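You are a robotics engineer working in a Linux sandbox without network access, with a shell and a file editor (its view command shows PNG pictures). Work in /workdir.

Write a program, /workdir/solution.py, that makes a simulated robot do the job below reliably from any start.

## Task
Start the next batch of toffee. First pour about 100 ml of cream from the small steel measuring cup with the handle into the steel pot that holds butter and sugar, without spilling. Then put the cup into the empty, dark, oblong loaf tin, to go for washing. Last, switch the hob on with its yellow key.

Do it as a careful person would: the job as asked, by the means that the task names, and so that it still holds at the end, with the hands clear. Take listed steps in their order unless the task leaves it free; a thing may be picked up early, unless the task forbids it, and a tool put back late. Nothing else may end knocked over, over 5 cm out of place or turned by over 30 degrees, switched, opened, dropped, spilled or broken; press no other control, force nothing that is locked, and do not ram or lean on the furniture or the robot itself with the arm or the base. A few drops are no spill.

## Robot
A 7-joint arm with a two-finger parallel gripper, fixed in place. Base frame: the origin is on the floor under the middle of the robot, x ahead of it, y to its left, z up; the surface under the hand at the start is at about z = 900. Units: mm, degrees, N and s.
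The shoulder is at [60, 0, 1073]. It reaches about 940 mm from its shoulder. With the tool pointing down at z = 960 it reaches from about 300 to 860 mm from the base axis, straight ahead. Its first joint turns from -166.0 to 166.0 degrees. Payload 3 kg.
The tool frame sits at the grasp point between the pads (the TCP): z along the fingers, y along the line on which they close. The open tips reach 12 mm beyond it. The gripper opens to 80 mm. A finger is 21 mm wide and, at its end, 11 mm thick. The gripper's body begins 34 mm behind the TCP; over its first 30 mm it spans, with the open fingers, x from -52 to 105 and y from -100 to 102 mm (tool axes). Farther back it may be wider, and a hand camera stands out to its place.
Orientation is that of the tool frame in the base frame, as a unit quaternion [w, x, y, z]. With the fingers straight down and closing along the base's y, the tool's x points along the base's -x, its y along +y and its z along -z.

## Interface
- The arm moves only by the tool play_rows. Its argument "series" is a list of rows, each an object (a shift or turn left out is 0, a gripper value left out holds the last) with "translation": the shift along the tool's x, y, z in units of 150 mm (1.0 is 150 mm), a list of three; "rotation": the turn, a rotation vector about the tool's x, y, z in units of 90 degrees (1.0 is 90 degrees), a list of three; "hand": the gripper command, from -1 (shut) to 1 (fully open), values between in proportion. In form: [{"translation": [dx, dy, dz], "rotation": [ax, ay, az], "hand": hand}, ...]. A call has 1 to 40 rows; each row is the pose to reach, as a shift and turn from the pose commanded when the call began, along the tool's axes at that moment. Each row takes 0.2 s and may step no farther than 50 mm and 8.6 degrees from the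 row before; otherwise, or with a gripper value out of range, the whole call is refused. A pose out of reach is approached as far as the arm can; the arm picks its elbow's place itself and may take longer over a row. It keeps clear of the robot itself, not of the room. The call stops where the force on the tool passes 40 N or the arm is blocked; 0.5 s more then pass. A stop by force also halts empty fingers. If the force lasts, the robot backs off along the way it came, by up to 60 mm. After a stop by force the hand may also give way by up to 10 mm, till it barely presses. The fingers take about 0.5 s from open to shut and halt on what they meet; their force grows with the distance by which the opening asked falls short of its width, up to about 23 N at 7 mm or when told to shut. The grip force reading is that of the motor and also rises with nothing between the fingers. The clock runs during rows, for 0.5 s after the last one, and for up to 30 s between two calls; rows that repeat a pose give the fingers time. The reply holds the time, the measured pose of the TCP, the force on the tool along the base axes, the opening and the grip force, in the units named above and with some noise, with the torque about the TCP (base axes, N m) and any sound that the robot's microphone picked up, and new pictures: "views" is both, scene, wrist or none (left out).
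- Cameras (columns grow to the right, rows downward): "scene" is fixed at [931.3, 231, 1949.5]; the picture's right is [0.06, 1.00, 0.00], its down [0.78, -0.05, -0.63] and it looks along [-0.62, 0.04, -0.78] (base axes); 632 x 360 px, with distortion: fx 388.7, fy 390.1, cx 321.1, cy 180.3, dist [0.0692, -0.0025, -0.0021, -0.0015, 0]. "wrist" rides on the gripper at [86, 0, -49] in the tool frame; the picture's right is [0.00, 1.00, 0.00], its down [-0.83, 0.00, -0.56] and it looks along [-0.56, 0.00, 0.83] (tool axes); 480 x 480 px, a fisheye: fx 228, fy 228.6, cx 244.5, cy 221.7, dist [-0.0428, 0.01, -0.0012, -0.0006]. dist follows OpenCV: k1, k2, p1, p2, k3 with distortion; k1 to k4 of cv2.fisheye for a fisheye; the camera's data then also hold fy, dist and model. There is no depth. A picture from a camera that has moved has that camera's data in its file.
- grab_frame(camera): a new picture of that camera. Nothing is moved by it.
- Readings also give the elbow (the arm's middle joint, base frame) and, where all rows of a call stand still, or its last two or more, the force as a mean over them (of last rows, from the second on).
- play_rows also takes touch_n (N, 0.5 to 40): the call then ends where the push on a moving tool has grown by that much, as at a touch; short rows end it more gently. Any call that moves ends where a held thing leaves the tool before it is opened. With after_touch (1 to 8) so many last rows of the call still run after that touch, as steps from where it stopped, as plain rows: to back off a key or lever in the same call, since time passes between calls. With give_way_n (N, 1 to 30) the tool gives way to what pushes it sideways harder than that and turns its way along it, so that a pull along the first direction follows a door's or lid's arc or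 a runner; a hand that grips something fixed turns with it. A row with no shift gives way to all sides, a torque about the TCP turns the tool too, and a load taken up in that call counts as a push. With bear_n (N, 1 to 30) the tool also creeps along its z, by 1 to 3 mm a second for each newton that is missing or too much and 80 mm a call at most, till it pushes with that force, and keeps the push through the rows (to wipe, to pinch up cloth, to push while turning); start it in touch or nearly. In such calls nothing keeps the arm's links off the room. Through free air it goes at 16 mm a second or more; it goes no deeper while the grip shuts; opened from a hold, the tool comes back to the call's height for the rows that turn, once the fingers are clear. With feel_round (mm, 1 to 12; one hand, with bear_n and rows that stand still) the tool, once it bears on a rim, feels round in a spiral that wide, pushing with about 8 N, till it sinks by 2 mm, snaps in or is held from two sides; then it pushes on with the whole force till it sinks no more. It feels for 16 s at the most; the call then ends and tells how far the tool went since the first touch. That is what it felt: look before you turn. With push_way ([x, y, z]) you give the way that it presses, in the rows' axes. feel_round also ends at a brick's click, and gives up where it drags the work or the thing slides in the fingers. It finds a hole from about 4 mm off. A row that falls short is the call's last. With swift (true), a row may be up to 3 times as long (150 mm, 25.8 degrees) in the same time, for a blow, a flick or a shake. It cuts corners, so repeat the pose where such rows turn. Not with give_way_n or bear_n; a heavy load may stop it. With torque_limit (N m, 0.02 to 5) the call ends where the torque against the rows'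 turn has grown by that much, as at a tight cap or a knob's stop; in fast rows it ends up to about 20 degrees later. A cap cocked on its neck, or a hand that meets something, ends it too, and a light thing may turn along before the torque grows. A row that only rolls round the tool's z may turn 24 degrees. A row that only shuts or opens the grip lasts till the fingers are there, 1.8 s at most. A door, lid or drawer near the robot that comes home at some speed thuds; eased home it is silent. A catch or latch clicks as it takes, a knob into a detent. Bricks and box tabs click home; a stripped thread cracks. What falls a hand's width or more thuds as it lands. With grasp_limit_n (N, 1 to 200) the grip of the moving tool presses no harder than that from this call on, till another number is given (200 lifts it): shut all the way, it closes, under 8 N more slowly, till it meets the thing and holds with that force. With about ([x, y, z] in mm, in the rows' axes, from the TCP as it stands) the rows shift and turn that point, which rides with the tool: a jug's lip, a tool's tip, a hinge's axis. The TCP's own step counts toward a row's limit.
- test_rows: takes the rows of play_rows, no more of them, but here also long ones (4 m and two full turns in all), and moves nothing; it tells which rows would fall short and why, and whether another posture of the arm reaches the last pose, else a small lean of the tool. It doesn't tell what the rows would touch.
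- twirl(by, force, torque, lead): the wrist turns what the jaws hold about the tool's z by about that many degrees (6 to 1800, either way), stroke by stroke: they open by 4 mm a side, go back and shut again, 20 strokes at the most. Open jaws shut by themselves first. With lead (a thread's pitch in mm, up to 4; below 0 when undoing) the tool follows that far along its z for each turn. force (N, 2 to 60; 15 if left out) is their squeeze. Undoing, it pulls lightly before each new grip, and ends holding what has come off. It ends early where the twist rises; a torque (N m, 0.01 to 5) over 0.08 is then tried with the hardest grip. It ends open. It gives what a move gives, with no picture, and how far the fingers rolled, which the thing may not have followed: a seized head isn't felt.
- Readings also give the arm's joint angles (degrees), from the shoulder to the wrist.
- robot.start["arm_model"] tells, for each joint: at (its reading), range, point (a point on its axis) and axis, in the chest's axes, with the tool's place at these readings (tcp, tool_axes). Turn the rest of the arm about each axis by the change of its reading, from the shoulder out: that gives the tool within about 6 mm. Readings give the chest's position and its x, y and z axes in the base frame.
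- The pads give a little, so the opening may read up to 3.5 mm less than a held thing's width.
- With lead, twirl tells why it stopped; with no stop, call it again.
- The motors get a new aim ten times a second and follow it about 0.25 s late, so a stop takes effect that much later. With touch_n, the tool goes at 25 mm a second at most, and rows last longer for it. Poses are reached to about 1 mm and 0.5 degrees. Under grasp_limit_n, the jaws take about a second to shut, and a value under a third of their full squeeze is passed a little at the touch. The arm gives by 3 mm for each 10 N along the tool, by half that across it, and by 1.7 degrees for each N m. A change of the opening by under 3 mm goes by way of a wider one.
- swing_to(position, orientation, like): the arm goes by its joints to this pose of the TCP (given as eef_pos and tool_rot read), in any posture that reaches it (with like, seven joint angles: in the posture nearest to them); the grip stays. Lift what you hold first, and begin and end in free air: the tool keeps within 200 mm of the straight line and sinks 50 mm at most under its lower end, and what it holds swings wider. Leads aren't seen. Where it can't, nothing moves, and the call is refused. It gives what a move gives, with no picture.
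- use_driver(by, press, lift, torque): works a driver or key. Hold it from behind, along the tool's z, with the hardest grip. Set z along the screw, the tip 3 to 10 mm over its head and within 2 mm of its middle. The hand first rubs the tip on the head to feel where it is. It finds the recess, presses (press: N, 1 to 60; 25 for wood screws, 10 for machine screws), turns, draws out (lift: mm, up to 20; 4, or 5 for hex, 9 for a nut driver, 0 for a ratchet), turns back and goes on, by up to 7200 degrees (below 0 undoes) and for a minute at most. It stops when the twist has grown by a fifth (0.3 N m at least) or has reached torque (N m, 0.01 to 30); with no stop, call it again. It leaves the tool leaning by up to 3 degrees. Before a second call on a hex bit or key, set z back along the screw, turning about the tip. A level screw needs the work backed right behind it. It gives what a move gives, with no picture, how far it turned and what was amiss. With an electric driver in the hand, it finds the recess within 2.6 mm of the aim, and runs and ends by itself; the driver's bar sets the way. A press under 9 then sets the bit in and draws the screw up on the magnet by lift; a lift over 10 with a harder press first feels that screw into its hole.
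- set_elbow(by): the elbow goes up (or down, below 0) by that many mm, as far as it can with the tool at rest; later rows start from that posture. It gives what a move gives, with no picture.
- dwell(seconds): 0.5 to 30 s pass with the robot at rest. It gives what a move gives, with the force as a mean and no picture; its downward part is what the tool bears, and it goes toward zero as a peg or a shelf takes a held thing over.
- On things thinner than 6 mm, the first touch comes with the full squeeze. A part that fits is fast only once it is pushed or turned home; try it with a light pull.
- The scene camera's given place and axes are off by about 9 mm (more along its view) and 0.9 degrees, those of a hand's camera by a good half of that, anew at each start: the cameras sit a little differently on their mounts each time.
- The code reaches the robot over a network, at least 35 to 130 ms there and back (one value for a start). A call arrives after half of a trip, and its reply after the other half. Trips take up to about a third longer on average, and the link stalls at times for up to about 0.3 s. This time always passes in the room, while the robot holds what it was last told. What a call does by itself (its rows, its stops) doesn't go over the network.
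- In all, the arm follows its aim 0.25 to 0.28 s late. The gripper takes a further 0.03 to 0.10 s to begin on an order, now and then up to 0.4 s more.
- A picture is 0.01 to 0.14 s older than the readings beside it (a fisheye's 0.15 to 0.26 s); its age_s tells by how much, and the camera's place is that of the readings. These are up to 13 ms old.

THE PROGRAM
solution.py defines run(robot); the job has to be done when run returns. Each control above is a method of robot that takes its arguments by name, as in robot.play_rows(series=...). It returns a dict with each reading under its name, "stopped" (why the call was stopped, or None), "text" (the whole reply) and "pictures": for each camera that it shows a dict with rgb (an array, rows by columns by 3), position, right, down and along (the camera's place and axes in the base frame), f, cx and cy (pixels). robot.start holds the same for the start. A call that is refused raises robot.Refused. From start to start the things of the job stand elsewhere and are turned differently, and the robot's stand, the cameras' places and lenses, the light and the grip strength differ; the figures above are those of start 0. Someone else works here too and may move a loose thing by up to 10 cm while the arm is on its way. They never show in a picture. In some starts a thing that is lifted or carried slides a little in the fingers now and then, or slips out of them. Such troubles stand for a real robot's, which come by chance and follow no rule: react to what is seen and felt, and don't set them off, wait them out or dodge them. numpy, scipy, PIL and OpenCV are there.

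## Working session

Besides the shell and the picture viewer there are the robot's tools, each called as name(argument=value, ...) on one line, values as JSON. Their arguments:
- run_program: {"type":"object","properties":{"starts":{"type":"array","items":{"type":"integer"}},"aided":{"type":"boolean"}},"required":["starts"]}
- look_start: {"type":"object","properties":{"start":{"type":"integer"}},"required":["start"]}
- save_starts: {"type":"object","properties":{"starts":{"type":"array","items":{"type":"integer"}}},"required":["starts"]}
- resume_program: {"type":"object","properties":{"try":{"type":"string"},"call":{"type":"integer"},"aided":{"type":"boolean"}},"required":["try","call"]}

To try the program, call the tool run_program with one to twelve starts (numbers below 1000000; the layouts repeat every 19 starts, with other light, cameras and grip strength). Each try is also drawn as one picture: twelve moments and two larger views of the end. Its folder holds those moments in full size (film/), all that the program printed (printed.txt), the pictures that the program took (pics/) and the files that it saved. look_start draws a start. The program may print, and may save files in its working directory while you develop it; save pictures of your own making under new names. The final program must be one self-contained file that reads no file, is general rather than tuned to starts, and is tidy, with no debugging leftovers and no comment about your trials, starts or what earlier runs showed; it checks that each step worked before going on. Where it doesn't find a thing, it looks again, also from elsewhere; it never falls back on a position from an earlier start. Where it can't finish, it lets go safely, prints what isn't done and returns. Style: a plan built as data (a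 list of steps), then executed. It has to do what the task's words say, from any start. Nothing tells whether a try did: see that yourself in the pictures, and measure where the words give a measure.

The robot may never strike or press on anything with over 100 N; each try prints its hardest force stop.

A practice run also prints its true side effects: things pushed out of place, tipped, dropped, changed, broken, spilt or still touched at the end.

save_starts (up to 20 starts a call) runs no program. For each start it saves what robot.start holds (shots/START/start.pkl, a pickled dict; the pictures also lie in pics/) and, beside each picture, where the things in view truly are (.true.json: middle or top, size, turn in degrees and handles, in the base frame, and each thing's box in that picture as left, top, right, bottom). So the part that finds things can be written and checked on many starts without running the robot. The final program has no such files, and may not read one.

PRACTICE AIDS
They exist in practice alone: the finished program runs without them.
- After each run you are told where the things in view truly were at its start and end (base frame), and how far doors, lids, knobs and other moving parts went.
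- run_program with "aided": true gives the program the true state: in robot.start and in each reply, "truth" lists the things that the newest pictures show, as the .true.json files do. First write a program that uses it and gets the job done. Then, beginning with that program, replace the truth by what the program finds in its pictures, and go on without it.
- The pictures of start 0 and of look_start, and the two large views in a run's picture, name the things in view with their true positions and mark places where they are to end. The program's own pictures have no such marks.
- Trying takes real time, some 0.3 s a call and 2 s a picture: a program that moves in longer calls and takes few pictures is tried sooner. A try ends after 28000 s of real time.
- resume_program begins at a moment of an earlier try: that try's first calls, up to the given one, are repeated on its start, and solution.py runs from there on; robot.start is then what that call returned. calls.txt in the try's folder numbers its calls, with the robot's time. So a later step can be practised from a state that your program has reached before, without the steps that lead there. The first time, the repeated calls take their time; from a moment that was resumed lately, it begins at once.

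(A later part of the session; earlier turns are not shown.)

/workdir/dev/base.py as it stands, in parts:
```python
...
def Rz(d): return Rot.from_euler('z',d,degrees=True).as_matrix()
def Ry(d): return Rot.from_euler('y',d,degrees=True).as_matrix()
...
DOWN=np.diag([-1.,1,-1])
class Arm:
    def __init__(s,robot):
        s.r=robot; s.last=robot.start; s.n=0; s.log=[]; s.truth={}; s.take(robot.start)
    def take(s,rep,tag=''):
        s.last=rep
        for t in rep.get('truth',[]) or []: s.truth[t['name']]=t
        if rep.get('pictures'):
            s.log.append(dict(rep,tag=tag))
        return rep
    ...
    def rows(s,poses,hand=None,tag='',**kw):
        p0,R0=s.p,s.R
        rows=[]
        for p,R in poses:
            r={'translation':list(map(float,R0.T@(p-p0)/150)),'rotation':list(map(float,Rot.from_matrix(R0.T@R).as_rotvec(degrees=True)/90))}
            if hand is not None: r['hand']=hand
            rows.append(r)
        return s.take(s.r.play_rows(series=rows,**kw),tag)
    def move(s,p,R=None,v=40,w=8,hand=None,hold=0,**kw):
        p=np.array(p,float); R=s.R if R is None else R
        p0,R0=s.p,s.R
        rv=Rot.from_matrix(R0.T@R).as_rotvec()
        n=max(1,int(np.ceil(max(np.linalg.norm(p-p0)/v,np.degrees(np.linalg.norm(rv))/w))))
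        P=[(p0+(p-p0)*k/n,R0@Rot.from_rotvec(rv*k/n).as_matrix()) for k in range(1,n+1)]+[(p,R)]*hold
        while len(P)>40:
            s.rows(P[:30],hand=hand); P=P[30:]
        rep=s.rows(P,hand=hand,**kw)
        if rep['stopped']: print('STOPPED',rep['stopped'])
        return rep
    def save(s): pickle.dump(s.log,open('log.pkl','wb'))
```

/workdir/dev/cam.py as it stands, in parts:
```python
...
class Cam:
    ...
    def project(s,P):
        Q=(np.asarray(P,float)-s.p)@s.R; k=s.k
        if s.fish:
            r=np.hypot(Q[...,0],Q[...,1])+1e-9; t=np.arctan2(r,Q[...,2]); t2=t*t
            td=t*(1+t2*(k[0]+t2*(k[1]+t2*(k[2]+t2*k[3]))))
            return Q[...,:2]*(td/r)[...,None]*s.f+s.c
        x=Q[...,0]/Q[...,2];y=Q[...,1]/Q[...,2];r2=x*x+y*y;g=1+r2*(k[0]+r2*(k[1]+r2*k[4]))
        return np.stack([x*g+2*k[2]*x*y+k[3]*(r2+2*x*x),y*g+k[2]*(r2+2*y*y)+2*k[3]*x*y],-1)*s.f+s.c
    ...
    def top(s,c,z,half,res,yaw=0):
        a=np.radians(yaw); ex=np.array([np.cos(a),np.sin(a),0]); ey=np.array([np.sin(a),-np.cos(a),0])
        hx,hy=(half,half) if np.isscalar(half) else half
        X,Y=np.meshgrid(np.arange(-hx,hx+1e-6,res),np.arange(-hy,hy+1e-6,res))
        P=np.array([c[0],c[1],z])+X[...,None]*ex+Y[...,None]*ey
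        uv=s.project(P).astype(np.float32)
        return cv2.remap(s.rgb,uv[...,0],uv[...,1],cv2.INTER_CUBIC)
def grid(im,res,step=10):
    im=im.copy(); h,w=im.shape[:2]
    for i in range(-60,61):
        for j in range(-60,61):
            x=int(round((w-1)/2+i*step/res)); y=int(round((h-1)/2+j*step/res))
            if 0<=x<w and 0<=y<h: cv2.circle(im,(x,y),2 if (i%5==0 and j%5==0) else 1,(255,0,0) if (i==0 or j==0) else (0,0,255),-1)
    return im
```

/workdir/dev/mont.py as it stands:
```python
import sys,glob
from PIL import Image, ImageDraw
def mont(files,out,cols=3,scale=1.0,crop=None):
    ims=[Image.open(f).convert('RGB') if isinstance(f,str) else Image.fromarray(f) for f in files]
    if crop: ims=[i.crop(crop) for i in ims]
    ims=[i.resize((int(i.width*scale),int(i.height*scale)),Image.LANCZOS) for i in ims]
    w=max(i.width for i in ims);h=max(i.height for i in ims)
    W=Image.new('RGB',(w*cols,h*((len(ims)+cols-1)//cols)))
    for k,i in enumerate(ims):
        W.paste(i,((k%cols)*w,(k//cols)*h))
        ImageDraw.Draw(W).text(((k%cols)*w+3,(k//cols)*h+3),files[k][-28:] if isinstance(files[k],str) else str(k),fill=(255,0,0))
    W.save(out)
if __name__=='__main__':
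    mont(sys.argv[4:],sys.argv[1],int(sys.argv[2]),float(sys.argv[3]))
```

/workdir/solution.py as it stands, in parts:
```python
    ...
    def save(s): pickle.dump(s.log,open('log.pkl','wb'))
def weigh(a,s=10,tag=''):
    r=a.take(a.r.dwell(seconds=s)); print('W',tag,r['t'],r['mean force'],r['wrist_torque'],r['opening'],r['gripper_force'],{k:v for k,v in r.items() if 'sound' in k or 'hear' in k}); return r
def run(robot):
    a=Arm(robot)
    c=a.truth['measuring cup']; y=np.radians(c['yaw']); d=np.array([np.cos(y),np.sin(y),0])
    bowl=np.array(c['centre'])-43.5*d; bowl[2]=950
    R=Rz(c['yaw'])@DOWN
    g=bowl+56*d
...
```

View /tmp/m.png

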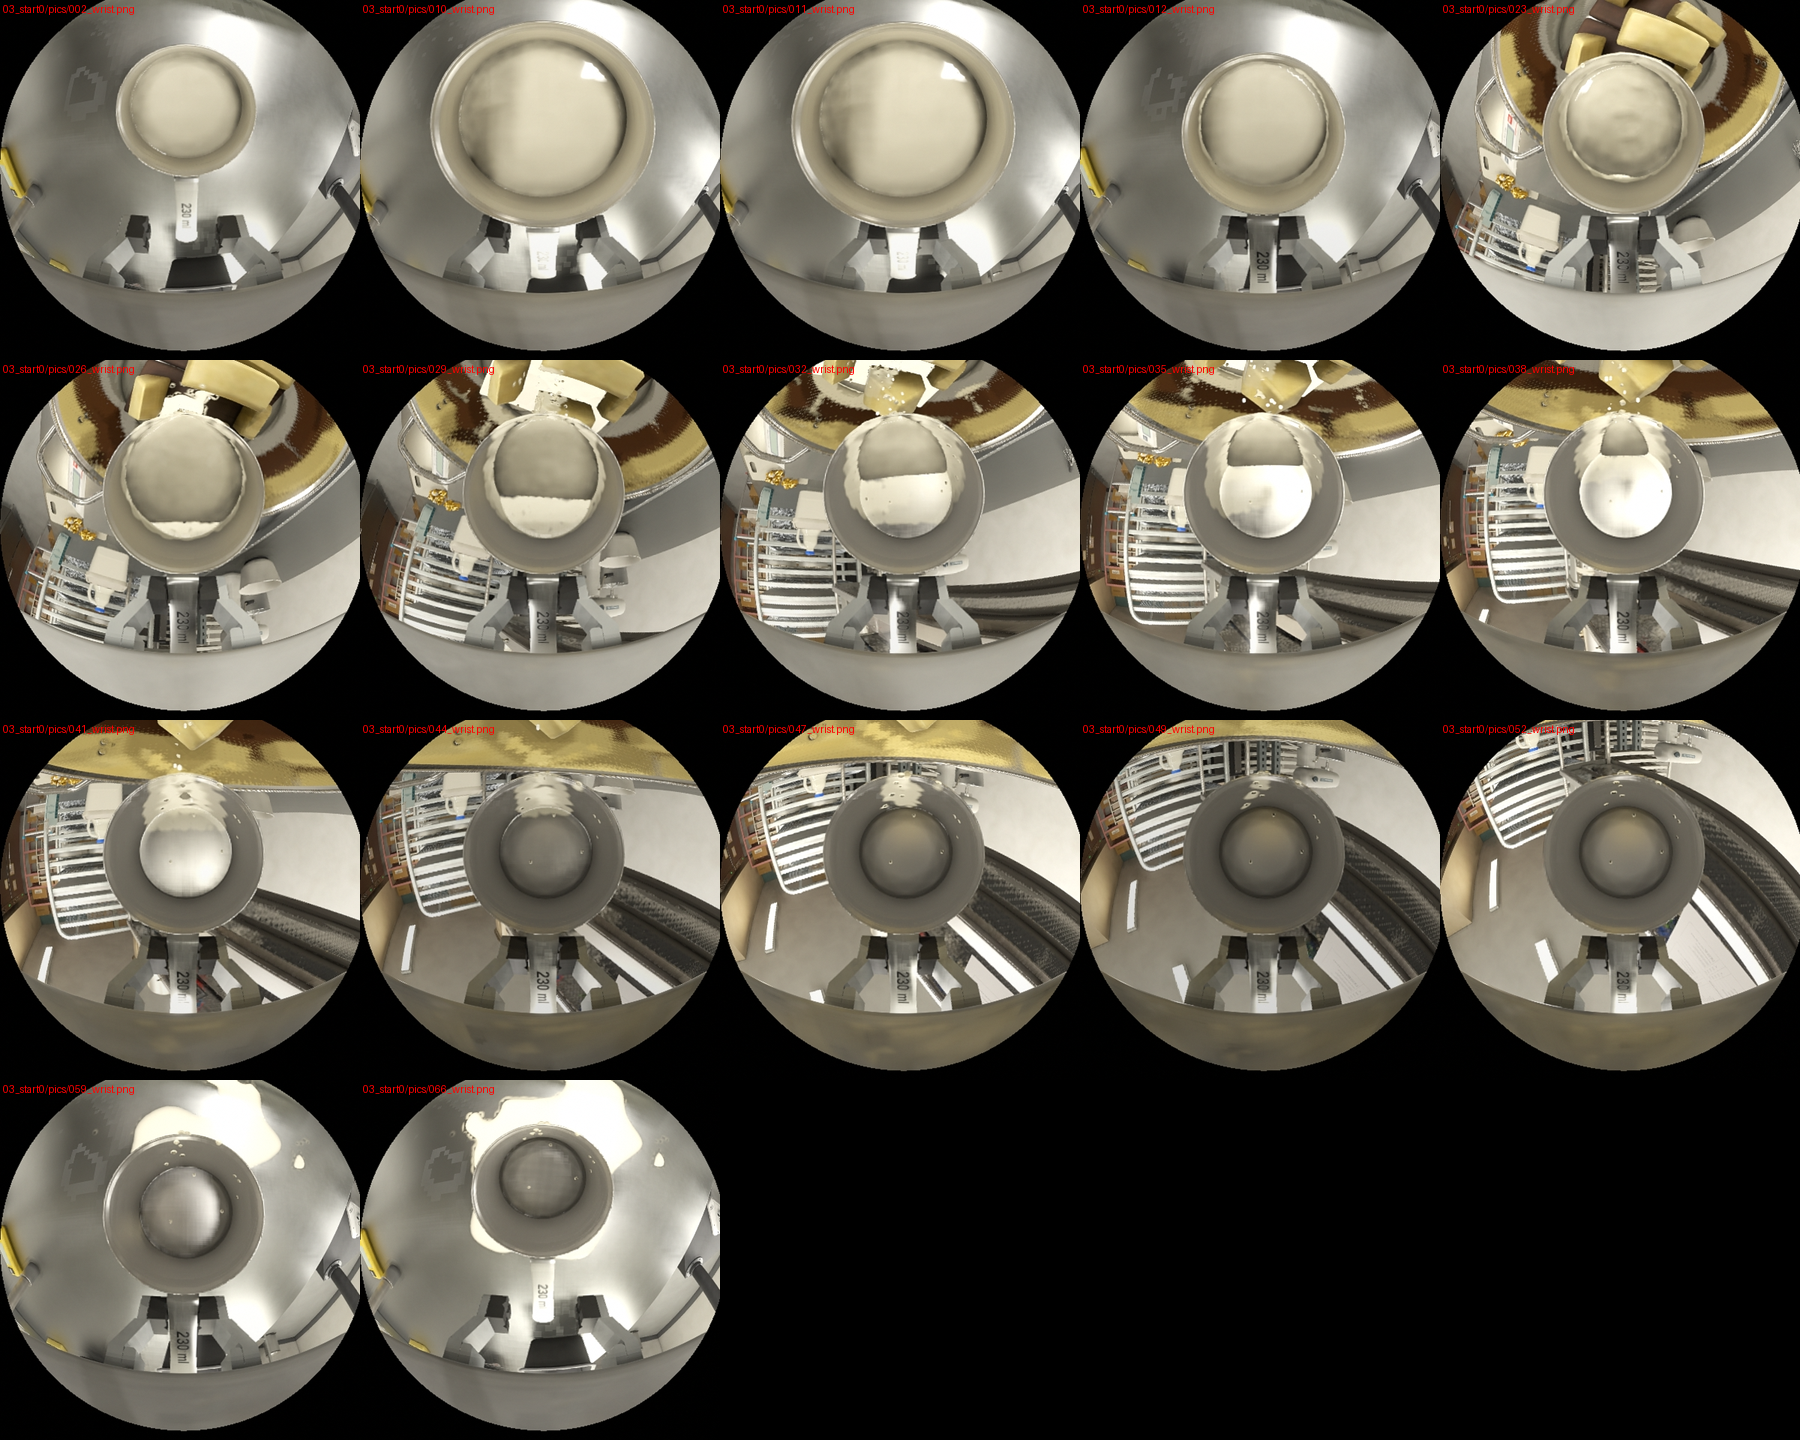

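```bash
cd /workdir; cut -c1-200 runs/003_start0/calls.txt | head -20; python3 -c "
import pickle
L=pickle.load(open('runs/003_start0/log.pkl','rb'))
for r in L[1:7]:
    print(r['text'][:r['text'].find('joint angles')].replace('\n','; '), r['stopped'], [t for t in r['truth'] if 'cup' in t['name']], r['pictures']['wrist']['age_s'])
"
```

```text
1 4.6 s play_rows
2 6.2 s play_rows
3 16.8 s dwell
4 27.4 s dwell
5 38.0 s dwell
6 39.6 s play_rows
7 41.4 s play_rows
8 44.2 s play_rows
9 54.8 s dwell
10 65.4 s dwell
11 76.0 s dwell
12 81.4 s play_rows
13 90.0 s play_rows
14 96.4 s play_rows
15 107.0 s dwell
16 110.2 s play_rows
17 120.8 s dwell
18 124.0 s play_rows
19 134.6 s dwell
20 137.8 s play_rows
t: 4.6; eef_pos: [324.8, 456.0, 1100.9]; tool_rot: [0.001, 0.946, -0.324, 0.001]; ft_force: [-0.7, -0.3, 0.7]; mean force: [0.36, -0.02, -0.1]; wrist_torque: [-0.02, -0.01, 0.02]; opening: 40.1; gripper_force: 0.1;  None [{'name': 'measuring cup', 'centre': [336.0, 449.0, 926.0], 'size': [165.0, 78.0, 52.0], 'yaw': 142.0, 'tilt': 0, 'foot_top_z': [900.0, 952.0], 'handles': [[297.0, 478.0, 950.0]]}] 0.212
t: 6.2; eef_pos: [327.4, 457.5, 990.6]; tool_rot: [-0.002, 0.945, -0.328, 0.0]; ft_force: [0.8, -0.3, -0.3]; mean force: [0.46, 0.16, -0.62]; wrist_torque: [0.05, -0.03, 0.01]; opening: 40.1; gripper_force: 0.1;  None [{'name': 'measuring cup', 'centre': [336.0, 449.0, 926.0], 'size': [165.0, 78.0, 52.0], 'yaw': 142.0, 'tilt': 0, 'foot_top_z': [900.0, 952.0], 'handles': [[297.0, 478.0, 950.0]]}] 0.216
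t: 39.6; eef_pos: [325.2, 456.6, 948.9]; tool_rot: [0.0, 0.945, -0.326, -0.002]; ft_force: [-0.8, -1.0, -0.6]; mean force: [-0.02, -0.17, -0.25]; wrist_torque: [0.02, 0.0, -0.01]; opening: 40.1; gripper_force: 0.1;  None [{'name': 'measuring cup', 'centre': [336.0, 449.0, 926.0], 'size': [165.0, 78.0, 52.0], 'yaw': 142.0, 'tilt': 0, 'foot_top_z': [900.0, 952.0], 'handles': [[297.0, 478.0, 950.0]]}] 0.204
t: 41.4; eef_pos: [326.4, 456.6, 949.6]; tool_rot: [0.0, 0.945, -0.326, -0.002]; ft_force: [-0.2, -0.7, 0.0]; mean force: [-0.05, -0.12, 0.36]; wrist_torque: [0.02, 0.0, 0.01]; opening: 17.1; gripper_force: 23.0;  None [{'name': 'measuring cup', 'centre': [336.0, 449.0, 926.0], 'size': [165.0, 78.0, 52.0], 'yaw': 142.0, 'tilt': 0, 'foot_top_z': [900.0, 953.0], 'handles': [[298.0, 479.0, 951.0]]}] 0.208
t: 44.2; eef_pos: [326.4, 457.3, 990.2]; tool_rot: [0.002, 0.946, -0.325, 0.002]; ft_force: [-0.4, -0.9, -2.5]; mean force: [0.02, 0.06, -1.79]; wrist_torque: [0.04, 0.07, -0.03]; opening: 17.3; gripper_force: 23.1;  None [{'name': 'measuring cup', 'centre': [328.0, 455.0, 961.0], 'size': [165.0, 78.0, 52.0], 'yaw': 142.0, 'tilt': 21, 'foot_top_z': [907.0, 1015.0], 'handles': [[299.0, 478.0, 1000.0]]}] 0.211
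t: 96.4; eef_pos: [691.0, 280.5, 1193.9]; tool_rot: [0.091, 0.126, 0.988, -0.006]; ft_force: [-12.9, -6.6, -4.0]; mean force: [-6.78, -3.56, -4.24]; wrist_torque: [0.48, -1.3, 0.71]; opening: 17.3; gripper_force: 23.2;  None [{'name': 'measuring cup', 'centre': [694.0, 281.0, 1164.0], 'size': [165.0, 78.0, 52.0], 'yaw': -14.0, 'tilt': 32, 'foot_top_z': [1097.0, 1231.0], 'handles': [[722.0, 273.0, 1210.0]]}] 0.207
```

View /workdir/runs/003_start0/film.png

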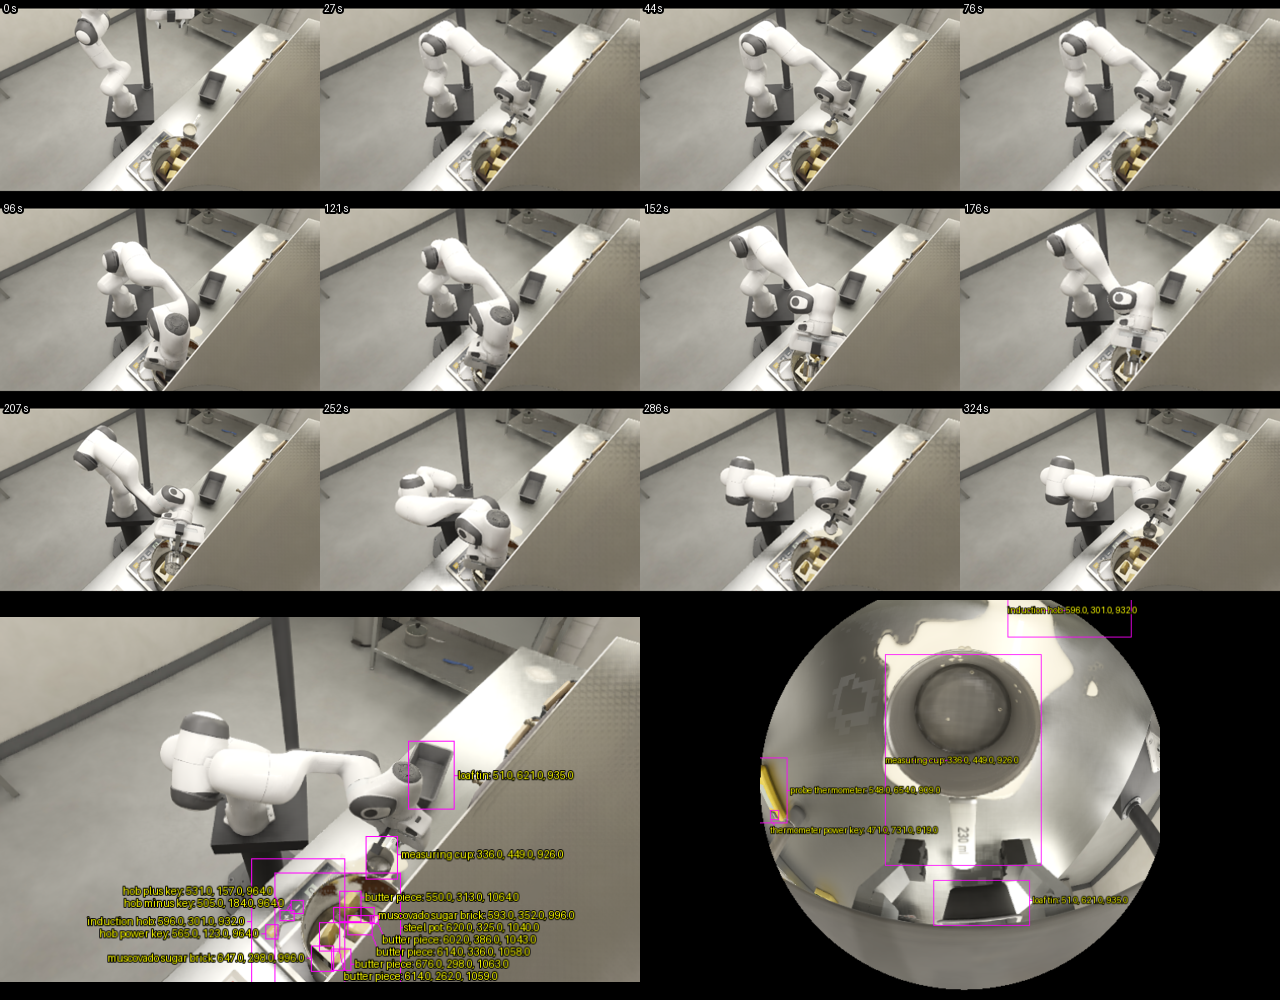

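```bash
cd /workdir; python3 - <<'EOF'
s=open('dev/base.py').read()
s=s.replace("s.take(robot.start)\n","s.take(robot.start); s.cp,s.cR=s.p,s.R\n")
s=s.replace("        p0,R0=s.p,s.R\n        rows=[]","        p0,R0=s.cp,s.cR\n        rows=[]")
s=s.replace("        return s.take(s.r.play_rows(series=rows,**kw),tag)","""        rep=s.take(s.r.play_rows(series=rows,**kw),tag)
        s.cp,s.cR=poses[-1]
        if rep['stopped'] or np.linalg.norm(s.cp-s.p)>5: print('RESYNC',rep['stopped'],s.cp-s.p); s.cp,s.cR=s.p,s.R
        return rep""")
s=s.replace("R=s.R if R is None else R\n        p0,R0=s.p,s.R","R=s.cR if R is None else R\n        p0,R0=s.cp,s.cR")
s+='''
def weigh(a,s=10,tag=''):
    r=a.take(a.r.dwell(seconds=s)); print('W',tag,r['t'],r['mean force'],r['opening'],r['gripper_force']); return r
def show(a,tag):
    c=a.truth['measuring cup']
    print(tag,'err',(a.p-a.cp).round(1),Rot.from_matrix(a.cR.T@a.R).as_rotvec(degrees=True).round(2),'open',a.last['opening'],a.last['gripper_force'],'F',a.last.get('mean force'),'cup',c['centre'],c['yaw'],'tilt',c['tilt'],c['foot_top_z'])
'''
open('dev/base.py','w').write(s)
EOF
cat > dev/e3.py <<'EOF'
def cup(a):
    c=a.truth['measuring cup']; y=np.radians(c['yaw']); d=np.array([np.cos(y),np.sin(y),0])
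    bowl=np.array(c['centre'])-43.5*d; bowl[2]=950
    return bowl,d,c['yaw']
def run(robot):
    a=Arm(robot); Z=np.array([0,0,1.])
    bowl,d,yaw=cup(a)
    R=Rz(yaw)@DOWN@Ry(10)
    a.move(bowl+58*d+150*Z,R,hold=2,hand=-0.2,views='wrist'); show(a,'above')
    bowl,d,yaw=cup(a)
    a.move(bowl+58*d+40*Z,R,hold=2,views='wrist'); show(a,'above')
    weigh(a,20,'empty')
    a.move(bowl+58*d-2*Z,R,v=15,hold=2,views='wrist'); show(a,'down')
    a.move(a.cp,R,hold=3,hand=-0.4,views='wrist'); show(a,'narrow')
    g=bowl+47*d-2*Z
    a.move(g,R,v=2,hold=2,views='wrist'); show(a,'snug')
    a.move(g,R,hold=5,hand=-1,views='wrist'); show(a,'shut')
    a.move(g+20*Z,R,v=4,hold=2,views='wrist'); show(a,'lift')
    weigh(a,20,'full')
    a.move(g+20*Z,R,hold=2,views='wrist'); show(a,'lift')
    a.move(g,R,v=4,hold=2)
    a.move(g,R,hold=4,hand=-0.2)
    a.move(g+5*d+60*Z,R,v=20,hold=2,views='wrist'); show(a,'left')
    bowl,d,yaw=cup(a)
    R=Rz(yaw+45)@DOWN
    a.move(bowl+30*Z,R,hand=1,hold=4,views='wrist'); show(a,'B above')
    a.move(bowl-8*Z,R,v=3,hold=2,touch_n=4,views='wrist'); show(a,'B down')
    a.move(a.cp,R,hold=5,hand=-1,views='wrist'); show(a,'B shut')
    g=a.cp
    a.move(g+20*Z,R,v=4,hold=2,views='wrist'); show(a,'B lift')
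    weigh(a,20,'full')
    a.move(g,R,v=4,hold=2)
    a.move(g,R,hold=4,hand=1)
    a.move(g+50*Z,R,v=5,hold=2,views='wrist'); show(a,'B left')
    weigh(a,20,'empty')
    a.save()
EOF
cat dev/base.py dev/e3.py > solution.py
```

```text
(no output)
```

run_program(starts=[0,1,3,4], aided=true)

```text
start 0: the program ran to its end; ended at 121 s after 22 calls; force stops 0; side effects: none; picture: runs/004_start0/film.png
truly, at the start (base frame, mm): measuring cup middle [336.0, 449.0, 926.0], turned 142.0 degrees; steel pot middle [620.0, 325.0, 1040.0], turned -83.0 degrees; loaf tin middle [51.0, 621.0, 935.0], turned -28.0 degrees; hob power key middle [565.0, 123.0, 964.0], slid to -0.0 (shut 0.0, open 2.0)
truly, at the end (base frame, mm): measuring cup middle [339.0, 447.0, 926.0], turned 142.0 degrees; steel pot middle [620.0, 325.0, 1040.0], turned -83.0 degrees; loaf tin middle [51.0, 621.0, 935.0], turned -28.0 degrees; hob power key middle [565.0, 123.0, 964.0], slid to -0.0 (shut 0.0, open 2.0); butter piece middle [546.0, 317.0, 1066.0], turned -135.0 degrees; muscovado sugar brick middle [593.0, 352.0, 996.0], turned -135.0 degrees; butter piece middle [601.0, 386.0, 1043.0], turned -131.0 degrees; butter piece middle [614.0, 336.0, 1058.0], turned -121.0 degrees; induction hob middle [596.0, 301.0, 932.0], turned -45.0 degrees; hob minus key middle [505.0, 184.0, 964.0], slid to -0.0 (shut 0.0, open 2.0); butter piece middle [613.0, 262.0, 1059.0], turned -123.0 degrees; muscovado sugar brick middle [647.0, 298.0, 996.0], turned -135.0 degrees; hob plus key middle [531.0, 157.0, 964.0], slid to -0.0 (shut 0.0, open 2.0); butter piece middle [661.0, 301.0, 1063.0], turned -117.0 degrees
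truly, parts that move: hob power key slides from 0 (shut) to 2 (open) mm: -0 at the start, -0 to -0 on the way, -0 at the end; hob minus key slides from 0 (shut) to 2 (open) mm: -0 at the start, -0 to -0 on the way, -0 at the end; thermometer power key slides from 0 (shut) to 2 (open) mm: -0 at the start, -0 to -0 on the way, -0 at the end; hob plus key slides from 0 (shut) to 2 (open) mm: -0 at the start, -0 to -0 on the way, -0 at the end
above err [-1.1 -1.1  1. ] [-0.15  0.12 -0.05] open 31.6 0.1 F [0.3, 0.05, -0.11] cup [336.0, 449.0, 926.0] 142.0 tilt 0 [900.0, 952.0]
above err [ 0.  -0.1  1.2] [-0.08 -0.02 -0.05] open 31.6 0.2 F [0.42, 0.17, -0.7] cup [336.0, 449.0, 926.0] 142.0 tilt 0 [900.0, 952.0]
W empty 26.8 [0.05, 0.0, -0.02] 31.6 0.2
down err [-0.4  0.3  0.9] [-0.08 -0.02 -0.05] open 31.6 0.0 F [0.21, -0.02, 0.07] cup [336.0, 449.0, 926.0] 142.0 tilt 0 [900.0, 952.0]
narrow err [-0.4  0.3  0.9] [-0.08 -0.02 -0.05] open 23.3 0.0 F [-0.08, 0.05, 0.21] cup [336.0, 449.0, 926.0] 142.0 tilt 0 [900.0, 952.0]
snug err [-0.7  0.3 -0.1] [-0.08 -0.02 -0.05] open 23.3 0.1 F [-0.13, 0.05, -0.23] cup [337.0, 447.0, 926.0] 143.0 tilt 0 [900.0, 952.0]
shut err [-0.8  0.3 -0.1] [ 0.07  0.05 -0.03] open 17.5 23.1 F [-0.38, -0.09, -0.04] cup [339.0, 447.0, 926.0] 142.0 tilt 0 [900.0, 952.0]
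lift err [-0.7  0.1 -0.2] [-0.08 -0.02 -0.05] open 17.5 23.2 F [-0.35, -0.25, -1.82] cup [338.0, 447.0, 946.0] 142.0 tilt 0 [920.0, 972.0]
W full 56.9 [-0.09, -0.01, -1.93] 17.5 23.2
lift err [-0.7  0.1 -0.2] [-0.08 -0.02 -0.05] open 17.5 23.1 F [-0.09, -0.11, -1.77] cup [338.0, 447.0, 946.0] 142.0 tilt 0 [920.0, 972.0]
left err [-1.2 -0.2 -0.6] [-0.08 -0.02 -0.05] open 32.2 0.0 F [-0.31, -0.37, 0.11] cup [339.0, 447.0, 926.0] 142.0 tilt 0 [900.0, 952.0]
B above err [0.3 1.4 0.2] [-0.22 -0.13  0.  ] open 80.0 0.0 F [-0.1, -0.12, 0.05] cup [339.0, 447.0, 926.0] 142.0 tilt 0 [900.0, 952.0]
RESYNC stopped in row 8: the force on the tool changed by as much as was asked; the commanded pose now lies on the row's line, as far along as the tool got [  0.77846778  -0.18127418 -22.2       ]
STOPPED stopped in row 8: the force on the tool changed by as much as was asked; the commanded pose now lies on the row's line, as far along as the tool got
B down err [0. 0. 0.] [0. 0. 0.] open 80.0 0.1 F None cup [339.0, 447.0, 926.0] 142.0 tilt 0 [900.0, 952.0]
B shut err [ 0.  -0.1  0. ] [0.34 0.02 0.  ] open 0.0 18.2 F [-0.15, 0.08, 0.11] cup [339.0, 447.0, 926.0] 142.0 tilt 0 [900.0, 952.0]
B lift err [ 0.3 -0.4 -0.3] [0.34 0.02 0.  ] open 0.0 18.0 F [-0.23, -0.29, -0.07] cup [339.0, 447.0, 926.0] 142.0 tilt 0 [900.0, 952.0]
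W full 92.9 [0.0, -0.01, 0.0] 0.0 18.4
B left err [-0.2 -0.3 -0.4] [0.34 0.02 0.  ] open 80.1 0.1 F [-0.17, 0.12, -0.06] cup [339.0, 447.0, 926.0] 142.0 tilt 0 [900.0, 952.0]
W empty 120.5 [0.03, 0.01, -0.05] 80.1 0.0

start 1: the program ran to its end; ended at 119 s after 22 calls; force stops 0; side effects: none; picture: runs/004_start1/film.png
truly, at the start (base frame, mm): measuring cup middle [302.0, 477.0, 926.0], turned 43.0 degrees; steel pot middle [690.0, 396.0, 1040.0], turned -83.0 degrees; loaf tin middle [269.0, 838.0, 935.0], turned -67.0 degrees; hob power key middle [636.0, 194.0, 964.0], slid to -0.0 (shut 0.0, open 2.0)
truly, at the end (base frame, mm): measuring cup middle [325.0, 473.0, 926.0], turned 30.0 degrees; steel pot middle [690.0, 396.0, 1040.0], turned -83.0 degrees; loaf tin middle [269.0, 838.0, 935.0], turned -67.0 degrees; hob power key middle [636.0, 194.0, 964.0], slid to -0.0 (shut 0.0, open 2.0); butter piece middle [616.0, 388.0, 1066.0], turned -135.0 degrees; hob minus key middle [575.0, 255.0, 964.0], slid to -0.0 (shut 0.0, open 2.0); muscovado sugar brick middle [663.0, 423.0, 996.0], turned -135.0 degrees; hob plus key middle [602.0, 228.0, 964.0], slid to -0.0 (shut 0.0, open 2.0); butter piece middle [672.0, 456.0, 1043.0], turned -131.0 degrees; induction hob middle [666.0, 372.0, 932.0], turned -45.0 degrees; butter piece middle [685.0, 407.0, 1058.0], turned -121.0 degrees; butter piece middle [684.0, 333.0, 1059.0], turned -123.0 degrees; cloth drawer middle [97.0, 762.0, 757.0], slid to 0.0 (shut 0.0, open 400.0)
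truly, parts that move: hob power key slides from 0 (shut) to 2 (open) mm: -0 at the start, -0 to -0 on the way, -0 at the end; hob minus key slides from 0 (shut) to 2 (open) mm: -0 at the start, -0 to -0 on the way, -0 at the end; hob plus key slides from 0 (shut) to 2 (open) mm: -0 at the start, -0 to -0 on the way, -0 at the end; cloth drawer slides from 0 (shut) to 400 (open) mm: 0 at the start, 0 to 0 on the way, 0 at the end
above err [ 0.1  2.4 -0.8] [-0.26  0.02  0.1 ] open 32.4 0.1 F [0.22, 0.36, -0.7] cup [302.0, 477.0, 926.0] 43.0 tilt 0 [900.0, 952.0]
above err [ 1.5  0.6 -0.8] [-0.27  0.01  0.25] open 32.4 0.1 F [0.13, 0.3, -0.59] cup [302.0, 477.0, 926.0] 43.0 tilt 0 [900.0, 952.0]
W empty 25.3 [0.01, -0.03, -0.01] 32.4 0.1
down err [ 0.7 -0.7 -0.9] [-0.27  0.01  0.25] open 32.4 0.1 F [0.09, 0.19, -0.31] cup [302.0, 477.0, 926.0] 43.0 tilt 0 [900.0, 952.0]
narrow err [ 0.7 -0.7 -0.9] [-0.27  0.01  0.25] open 24.8 0.0 F [0.24, -0.04, -0.29] cup [302.0, 477.0, 926.0] 43.0 tilt 0 [900.0, 952.0]
snug err [-0.1  0.   0.4] [-0.26  0.02  0.1 ] open 24.8 0.0 F [0.53, 0.02, 0.0] cup [300.0, 475.0, 926.0] 43.0 tilt 0 [900.0, 952.0]
shut err [0.  0.  0.4] [-0.11 -0.05  0.11] open 17.8 22.2 F [0.67, -0.26, -0.13] cup [299.0, 474.0, 926.0] 43.0 tilt 0 [900.0, 952.0]
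lift err [ 0.6 -0.1 -0.1] [-0.23 -0.09  0.25] open 17.8 22.2 F [0.05, 0.2, -1.9] cup [300.0, 475.0, 945.0] 43.0 tilt 0 [919.0, 972.0]
W full 55.4 [-0.05, 0.02, -1.9] 17.8 22.2
lift err [ 0.6 -0.1 -0.2] [-0.23 -0.09  0.25] open 17.8 22.6 F [0.03, 0.13, -1.83] cup [300.0, 475.0, 945.0] 43.0 tilt 1 [918.0, 972.0]
left err [-0.8  0.1 -0.5] [-0.16  0.05  0.26] open 32.5 0.2 F [0.3, -0.02, 0.08] cup [300.0, 475.0, 926.0] 43.0 tilt 0 [900.0, 952.0]
B above err [-0.7 -0.6  0.1] [-0.   -0.16 -0.06] open 80.2 0.1 F [0.34, -0.04, -0.4] cup [300.0, 475.0, 926.0] 43.0 tilt 0 [900.0, 952.0]
RESYNC stopped in row 7: the force on the tool changed by as much as was asked; the commanded pose now lies on the row's line, as far along as the tool got [ -0.21388602  -0.36692866 -21.5       ]
STOPPED stopped in row 7: the force on the tool changed by as much as was asked; the commanded pose now lies on the row's line, as far along as the tool got
B down err [0. 0. 0.] [0. 0. 0.] open 80.2 0.1 F None cup [300.0, 475.0, 926.0] 43.0 tilt 0 [900.0, 952.0]
B shut err [ 0.1 -0.1  0.6] [ 0.    0.   -0.06] open 0.0 16.4 F [0.09, -0.17, -0.06] cup [327.0, 474.0, 926.0] 31.0 tilt 0 [900.0, 952.0]
B lift err [ 0.4 -0.8  1.1] [ 0.    0.   -0.06] open 0.0 16.4 F [-0.27, -0.16, 0.09] cup [327.0, 474.0, 926.0] 31.0 tilt 0 [900.0, 952.0]
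W full 91.5 [-0.05, 0.04, 0.05] 0.0 16.4
B left err [-0.7 -0.8  1. ] [-0.   -0.16 -0.06] open 79.7 0.1 F [0.07, 0.07, 0.2] cup [325.0, 473.0, 926.0] 30.0 tilt 0 [900.0, 952.0]
W empty 119.2 [0.0, -0.02, -0.03] 79.7 0.0

start 3: the program ran to its end; ended at 120 s after 22 calls; force stops 1, the hardest at 40 N; side effects: spilled 11 ml or g; something was spilt; picture: runs/004_start3/film.png
truly, at the start (base frame, mm): measuring cup middle [610.0, 183.0, 926.0], turned 96.0 degrees; steel pot middle [718.0, -209.0, 1040.0], turned -128.0 degrees; loaf tin middle [828.0, 319.0, 935.0], turned 172.0 degrees; hob power key middle [537.0, -313.0, 964.0], slid to -0.0 (shut 0.0, open 2.0); butter piece middle [660.0, -162.0, 1066.0], turned -180.0 degrees; recipe sheet middle [819.0, -114.0, 1488.0]
truly, at the end (base frame, mm): measuring cup middle [618.0, 156.0, 926.0], turned 112.0 degrees; steel pot middle [718.0, -209.0, 1040.0], turned -128.0 degrees; loaf tin middle [828.0, 319.0, 935.0], turned 172.0 degrees; hob power key middle [537.0, -313.0, 964.0], slid to -0.0 (shut 0.0, open 2.0); probe thermometer middle [900.0, 75.0, 909.0], turned -90.0 degrees; butter piece middle [660.0, -162.0, 1066.0], turned -180.0 degrees; butter piece middle [748.0, -153.0, 1043.0], turned -176.0 degrees; muscovado sugar brick middle [718.0, -170.0, 996.0], turned -180.0 degrees; butter piece middle [722.0, -197.0, 1058.0], turned -166.0 degrees; induction hob middle [684.0, -209.0, 932.0], turned -90.0 degrees; hob minus key middle [537.0, -227.0, 964.0], slid to -0.0 (shut 0.0, open 2.0); butter piece middle [773.0, -215.0, 1042.0], turned -170.0 degrees; butter piece middle [669.0, -249.0, 1059.0], turned -168.0 degrees; muscovado sugar brick middle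 [718.0, -247.0, 996.0], turned 180.0 degrees; hob cord middle [972.0, -30.0, 909.0]; butter piece middle [730.0, -255.0, 1063.0], turned -162.0 degrees
truly, parts that move: hob power key slides from 0 (shut) to 2 (open) mm: -0 at the start, -0 to -0 on the way, -0 at the end; thermometer power key slides from 0 (shut) to 2 (open) mm: -0 at the start, -0 to -0 on the way, -0 at the end; cloth drawer slides from 0 (shut) to 400 (open) mm: 0 at the start, 0 to 0 on the way, 0 at the end; hob minus key slides from 0 (shut) to 2 (open) mm: -0 at the start, -0 to -0 on the way, -0 at the end; hob plus key slides from 0 (shut) to 2 (open) mm: -0 at the start, -0 to -0 on the way, -0 at the end
31.9 0.1 F [-0.12, -0.07, -0.55] cup [610.0, 183.0, 926.0] 96.0 tilt 0 [900.0, 952.0]
W empty 25.7 [0.01, -0.02, 0.01] 31.9 0.2
down err [ 0.9 -0.  -0.3] [-0.03 -0.25  0.06] open 31.9 0.0 F [0.01, -0.22, -0.43] cup [610.0, 183.0, 926.0] 96.0 tilt 0 [900.0, 952.0]
narrow err [ 0.9 -0.  -0.3] [-0.03 -0.25  0.06] open 23.6 0.2 F [-0.19, 0.16, 0.15] cup [610.0, 183.0, 926.0] 96.0 tilt 0 [900.0, 952.0]
snug err [-0.   0.8  0.3] [-0.03 -0.25  0.06] open 23.6 0.1 F [0.32, 0.02, -0.05] cup [611.0, 181.0, 926.0] 96.0 tilt 0 [900.0, 952.0]
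shut err [-0.3 -0.3  0.1] [ 0.05 -0.17 -0.01] open 17.7 20.1 F [-0.17, 0.45, 0.06] cup [610.0, 179.0, 926.0] 96.0 tilt 0 [900.0, 952.0]
RESYNC stopped in row 7: the held thing left the tool; the commanded pose is now the measured one [-0.16584962 -0.11917337 -0.4       ]
STOPPED stopped in row 7: the held thing left the tool; the commanded pose is now the measured one
lift err [0. 0. 0.] [0. 0. 0.] open 0.0 15.4 F [0.06, 0.1, 0.2] cup [610.0, 180.0, 926.0] 96.0 tilt 0 [900.0, 952.0]
W full 55.9 [-0.02, 0.01, 0.03] 0.0 15.7
lift err [0.2 0.1 0.4] [-0.03 -0.25  0.06] open 0.0 15.2 F [0.03, -0.01, -0.03] cup [610.0, 180.0, 926.0] 96.0 tilt 0 [900.0, 952.0]
RESYNC None [ -1.46584962  -3.91917337 -11.7       ]
RESYNC stopped in row 2: the force on the tool passed its limit at 40 N (the readings are from after the stop); the commanded pose is now the measured one [ 0.43415038 -0.71917337 -2.9       ]
STOPPED stopped in row 2: the force on the tool passed its limit at 40 N (the readings are from after the stop); the commanded pose is now the measured one
left err [0.1 0.3 0.1] [-0.12 -0.01  0.05] open 32.7 0.0 F [-0.1, -0.22, 0.63] cup [619.0, 157.0, 926.0] 112.0 tilt 0 [900.0, 952.0]
B above err [0.5 0.3 0.4] [ 0.2  -0.16 -0.16] open 80.0 0.0 F [0.07, 0.08, -0.16] cup [619.0, 157.0, 926.0] 112.0 tilt 0 [900.0, 952.0]
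B down err [ 0.4  0.6 -0.1] [ 0.2  -0.16 -0.16] open 80.0 0.1 F [0.37, -0.12, 0.14] cup [619.0, 157.0, 926.0] 112.0 tilt 0 [900.0, 952.0]
B shut err [0.4 0.6 0. ] [ 0.2  -0.16 -0.16] open 78.6 20.7 F [0.0, 0.19, 0.11] cup [618.0, 157.0, 926.0] 112.0 tilt 0 [900.0, 952.0]
B lift err [0.2 0.4 0.3] [ 0.2  -0.16 -0.16] open 78.6 19.8 F [-0.02, 0.0, -1.36] cup [618.0, 157.0, 946.0] 112.0 tilt 0 [920.0, 972.0]
W full 92.6 [0.01, -0.02, -1.88] 78.6 19.9
B left err [ 0.1  0.3 -0.1] [ 0.2  -0.16 -0.16] open 80.1 0.0 F [-0.07, -0.39, 0.51] cup [618.0, 156.0, 926.0] 112.0 tilt 0 [900.0, 952.0]
W empty 119.6 [0.02, 0.0, 0.06] 80.1 0.0

start 4: the program ran to its end; ended at 119 s after 22 calls; force stops 0; side effects: none; picture: runs/004_start4/film.png
truly, at the start (base frame, mm): measuring cup middle [226.0, 462.0, 926.0], turned 35.0 degrees; steel pot middle [655.0, 360.0, 1040.0], turned -83.0 degrees; loaf tin middle [298.0, 857.0, 935.0], turned 118.0 degrees; hob power key middle [601.0, 159.0, 964.0], slid to -0.0 (shut 0.0, open 2.0); recipe sheet middle [659.0, 498.0, 1488.0]; pin magnet middle [597.0, 548.0, 1608.0], turned 36.0 degrees
truly, at the end (base frame, mm): measuring cup middle [222.0, 460.0, 926.0], turned 35.0 degrees; steel pot middle [655.0, 360.0, 1040.0], turned -83.0 degrees; loaf tin middle [298.0, 857.0, 935.0], turned 118.0 degrees; hob power key middle [601.0, 159.0, 964.0], slid to -0.0 (shut 0.0, open 2.0); butter piece middle [581.0, 352.0, 1066.0], turned -135.0 degrees; cloth drawer middle [62.0, 727.0, 757.0], slid to 0.0 (shut 0.0, open 400.0); hob minus key middle [540.0, 219.0, 964.0], slid to -0.0 (shut 0.0, open 2.0); muscovado sugar brick middle [628.0, 387.0, 996.0], turned -135.0 degrees
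truly, parts that move: hob power key slides from 0 (shut) to 2 (open) mm: -0 at the start, -0 to -0 on the way, -0 at the end; hob minus key slides from 0 (shut) to 2 (open) mm: -0 at the start, -0 to -0 on the way, -0 at the end; cloth drawer slides from 0 (shut) to 400 (open) mm: 0 at the start, 0 to 0 on the way, 0 at the end; hob plus key slides from 0 (shut) to 2 (open) mm: -0 at the start, -0 to -0 on the way, -0 at the end
above err [-0.3  0.1  0.3] [-0.18  0.05  0.19] open 31.6 0.0 F [0.2, 0.91, -0.57] cup [226.0, 462.0, 926.0] 35.0 tilt 0 [900.0, 952.0]
above err [-0.4  1.1 -0.7] [-0.18  0.05  0.19] open 31.6 0.0 F [0.1, 0.21, -0.53] cup [226.0, 462.0, 926.0] 35.0 tilt 0 [900.0, 952.0]
W empty 25.2 [-0.03, -0.06, 0.06] 31.6 0.0
down err [0.5 0.2 0.6] [-0.18  0.05  0.19] open 31.6 0.0 F [-0.14, 0.24, -0.08] cup [226.0, 462.0, 926.0] 35.0 tilt 0 [900.0, 952.0]
narrow err [0.5 0.2 0.6] [-0.18  0.05  0.19] open 24.0 0.0 F [0.0, 0.18, 0.0] cup [226.0, 462.0, 926.0] 35.0 tilt 0 [900.0, 952.0]
snug err [ 0.3 -0.2 -0.5] [-0.18  0.05  0.19] open 24.0 0.0 F [0.39, 0.07, 0.29] cup [224.0, 460.0, 926.0] 35.0 tilt 0 [900.0, 952.0]
shut err [ 0.3 -0.1 -0.4] [-0.18  0.05  0.19] open 17.4 38.7 F [-0.23, 0.51, -0.05] cup [223.0, 460.0, 926.0] 35.0 tilt 0 [900.0, 952.0]
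lift err [-0.1 -0.3 -0.2] [-0.29  0.02  0.18] open 17.4 39.0 F [0.21, -0.27, -1.98] cup [223.0, 460.0, 946.0] 35.0 tilt 0 [920.0, 972.0]
W full 55.3 [-0.07, -0.03, -1.97] 17.4 38.7
lift err [-0.1 -0.3 -0.2] [-0.29  0.02  0.18] open 17.4 39.5 F [0.17, 0.16, -1.71] cup [223.0, 460.0, 946.0] 35.0 tilt 0 [920.0, 972.0]
left err [0.  0.1 0. ] [-0.29  0.02  0.18] open 32.3 0.1 F [-0.13, -0.25, 0.01] cup [223.0, 460.0, 926.0] 35.0 tilt 0 [900.0, 952.0]
B above err [-0.4 -0.7 -0.4] [-0.16  0.01 -0.02] open 79.9 0.0 F [0.01, -0.43, -0.19] cup [223.0, 460.0, 926.0] 35.0 tilt 0 [900.0, 952.0]
RESYNC stopped in row 8: the force on the tool changed by as much as was asked; the commanded pose now lies on the row's line, as far along as the tool got [ -0.23311393  -0.35057498 -22.1       ]
STOPPED stopped in row 8: the force on the tool changed by as much as was asked; the commanded pose now lies on the row's line, as far along as the tool got
B down err [0. 0. 0.] [0. 0. 0.] open 79.8 0.1 F None cup [223.0, 460.0, 926.0] 35.0 tilt 0 [900.0, 952.0]
B shut err [ 0.1 -0.2  0.1] [-0.16  0.01  0.14] open 0.0 28.1 F [-0.21, 0.42, -0.05] cup [222.0, 460.0, 926.0] 35.0 tilt 0 [900.0, 952.0]
B lift err [-0.2 -0.8 -0.6] [-0.16  0.01  0.14] open 0.0 27.9 F [-0.13, -0.04, -0.23] cup [222.0, 460.0, 926.0] 35.0 tilt 0 [900.0, 952.0]
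W full 91.3 [-0.03, 0.02, -0.01] 0.0 27.9
B left err [ 0.2 -0.6 -0.4] [-0.16  0.01  0.14] open 79.5 0.0 F [0.31, -0.17, 0.12] cup [222.0, 460.0, 926.0] 35.0 tilt 0 [900.0, 952.0]
W empty 119.0 [0.0, 0.01, 0.03] 79.5 0.0
```

```bash
cd /workdir
cat > /tmp/t.py <<'EOF'
import sys; sys.path.insert(0,'dev')
from cam import *; from mont import mont; import pickle
from scipy.optimize import least_squares
from scipy.ndimage import map_coordinates, gaussian_filter
L=pickle.load(open('runs/002_start0/log.pkl','rb'))
pics=[l['pictures']['wrist'] for l in L]
t=np.radians(np.arange(0,360,5)); circ=np.stack([np.cos(t),np.sin(t),0*t],1)
def edge(pic,uv,n,rng):
    g=gaussian_filter(pic['rgb'].astype(float),(0.7,0.7,0))
    s=np.arange(-rng,rng+.01,.25); P=uv[:,None]+n[:,None]*s[None,:,None]
    v=np.stack([map_coordinates(g[...,c],[P[...,1],P[...,0]],order=1) for c in range(3)],-1)
    d=np.linalg.norm(v[:,4:]-v[:,:-4],axis=-1)*np.exp(-(s[2:-2]/rng)**2); k=d.argmax(1)
    return uv+n*s[2:-2][k][:,None]
def keyc(pic,uv):
    im=pic['rgb'].astype(float); y=np.clip((im[...,0]+im[...,1])/2-im[...,2]-30,0,None)
    m=(y>15).astype(np.uint8); n,lab,st,ce=cv2.connectedComponentsWithStats(m)
    k=np.argmin(np.linalg.norm(ce[1:]-uv,axis=1)+1e3*(st[1:,4]<20))+1
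    h=cv2.convexHull(np.argwhere(lab==k)[:,::-1].astype(np.int32)); M=cv2.moments(h); return np.array([M['m10'],M['m01']])/M['m00']
y=np.radians(142); d=np.array([np.cos(y),np.sin(y),0]); bowl=np.array([336,449,952])-43.5*d
x=np.array([4,0,0,0,0,0,0,0,39.,0,0]); x[:3]=[0,4,2]
key=np.array([565.3,123,965])
K=[(i,keyc(pics[i],Cam(pics[i]).project(key))) for i in [10,11,12,13]]
for rng in [10,6,3,2]:
    obs=[]
    for i in [1,2,3,4,5,10]:
        c=Cam(pics[i],x[:3],x[3:6]); b=bowl+[x[6],x[7],0]
        uv=c.project(b+x[8]*circ); tt=np.roll(uv,-1,0)-np.roll(uv,1,0); n=tt[:,::-1]*[1,-1]; n/=np.linalg.norm(n,axis=1)[:,None]
        obs.append((i,edge(pics[i],uv,n,rng*(1 if i in (3,4,5) else .6)+.6),n))
    def res(x):
        r=[((Cam(pics[i],x[:3],x[3:6]).project(bowl+[x[6],x[7],0]+x[8]*circ)-e)*n).sum(1) for i,e,n in obs]
        r+=[3*(Cam(pics[i],x[:3],x[3:6]).project(key+[x[9],x[10],0])-e) for i,e in K]
        return np.concatenate(r+[x[6:8]*2,x[9:]*2])
    s=least_squares(res,x,loss='soft_l1',f_scale=.5); x=s.x; print(x.round(2),np.median(abs(s.fun)),s.fun[-12:-4].round(1)/3)
np.save('dev/cal0.npy',x[:6])
C=lambda i:Cam(pics[i],x[:3],x[3:6])
pot=np.array([620,325,0]); u=np.array([.7071,.7071,0]); v=np.array([-.7071,.7071,0])
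a=grid(C(11).top(pot-181*u,964.5,(160,60),0.35,135),0.35)
b=grid(C(9).top([51,621],970,(150,80),0.33,-28),0.33)
c=grid(C(9).top([51,621],902,(150,80),0.33,-28),0.33)
e=grid(C(11).top(pot,1116,(200,160),0.55,135),0.55)
mont([a,b,c,e],'/tmp/m.png',2)
EOF
python3 /tmp/t.py
```

```text
[ 0.17  4.27  1.6   0.17  0.06 -0.28 -0.34  0.26 39.98  0.39 -0.4 ] 0.34167548381838353 [-0.         -0.43333333  0.06666667 -0.4        -0.06666667  0.13333333
  0.1         0.13333333]
[ 0.15  4.21  1.6   0.19  0.07 -0.28 -0.47  0.32 40.01  0.28 -0.44] 0.2951407055334718 [-0.03333333 -0.4         0.06666667 -0.4        -0.06666667  0.16666667
  0.13333333  0.16666667]
[ 0.16  4.26  1.63  0.19  0.09 -0.29 -0.45  0.34 40.01  0.27 -0.38] 0.24878044020271922 [-0.06666667 -0.46666667  0.06666667 -0.4        -0.1         0.16666667
  0.13333333  0.16666667]
[ 0.14  4.24  1.64  0.19  0.09 -0.29 -0.47  0.33 40.01  0.26 -0.39] 0.20007521396839917 [-0.06666667 -0.43333333  0.03333333 -0.4        -0.1         0.16666667
  0.13333333  0.16666667]
```

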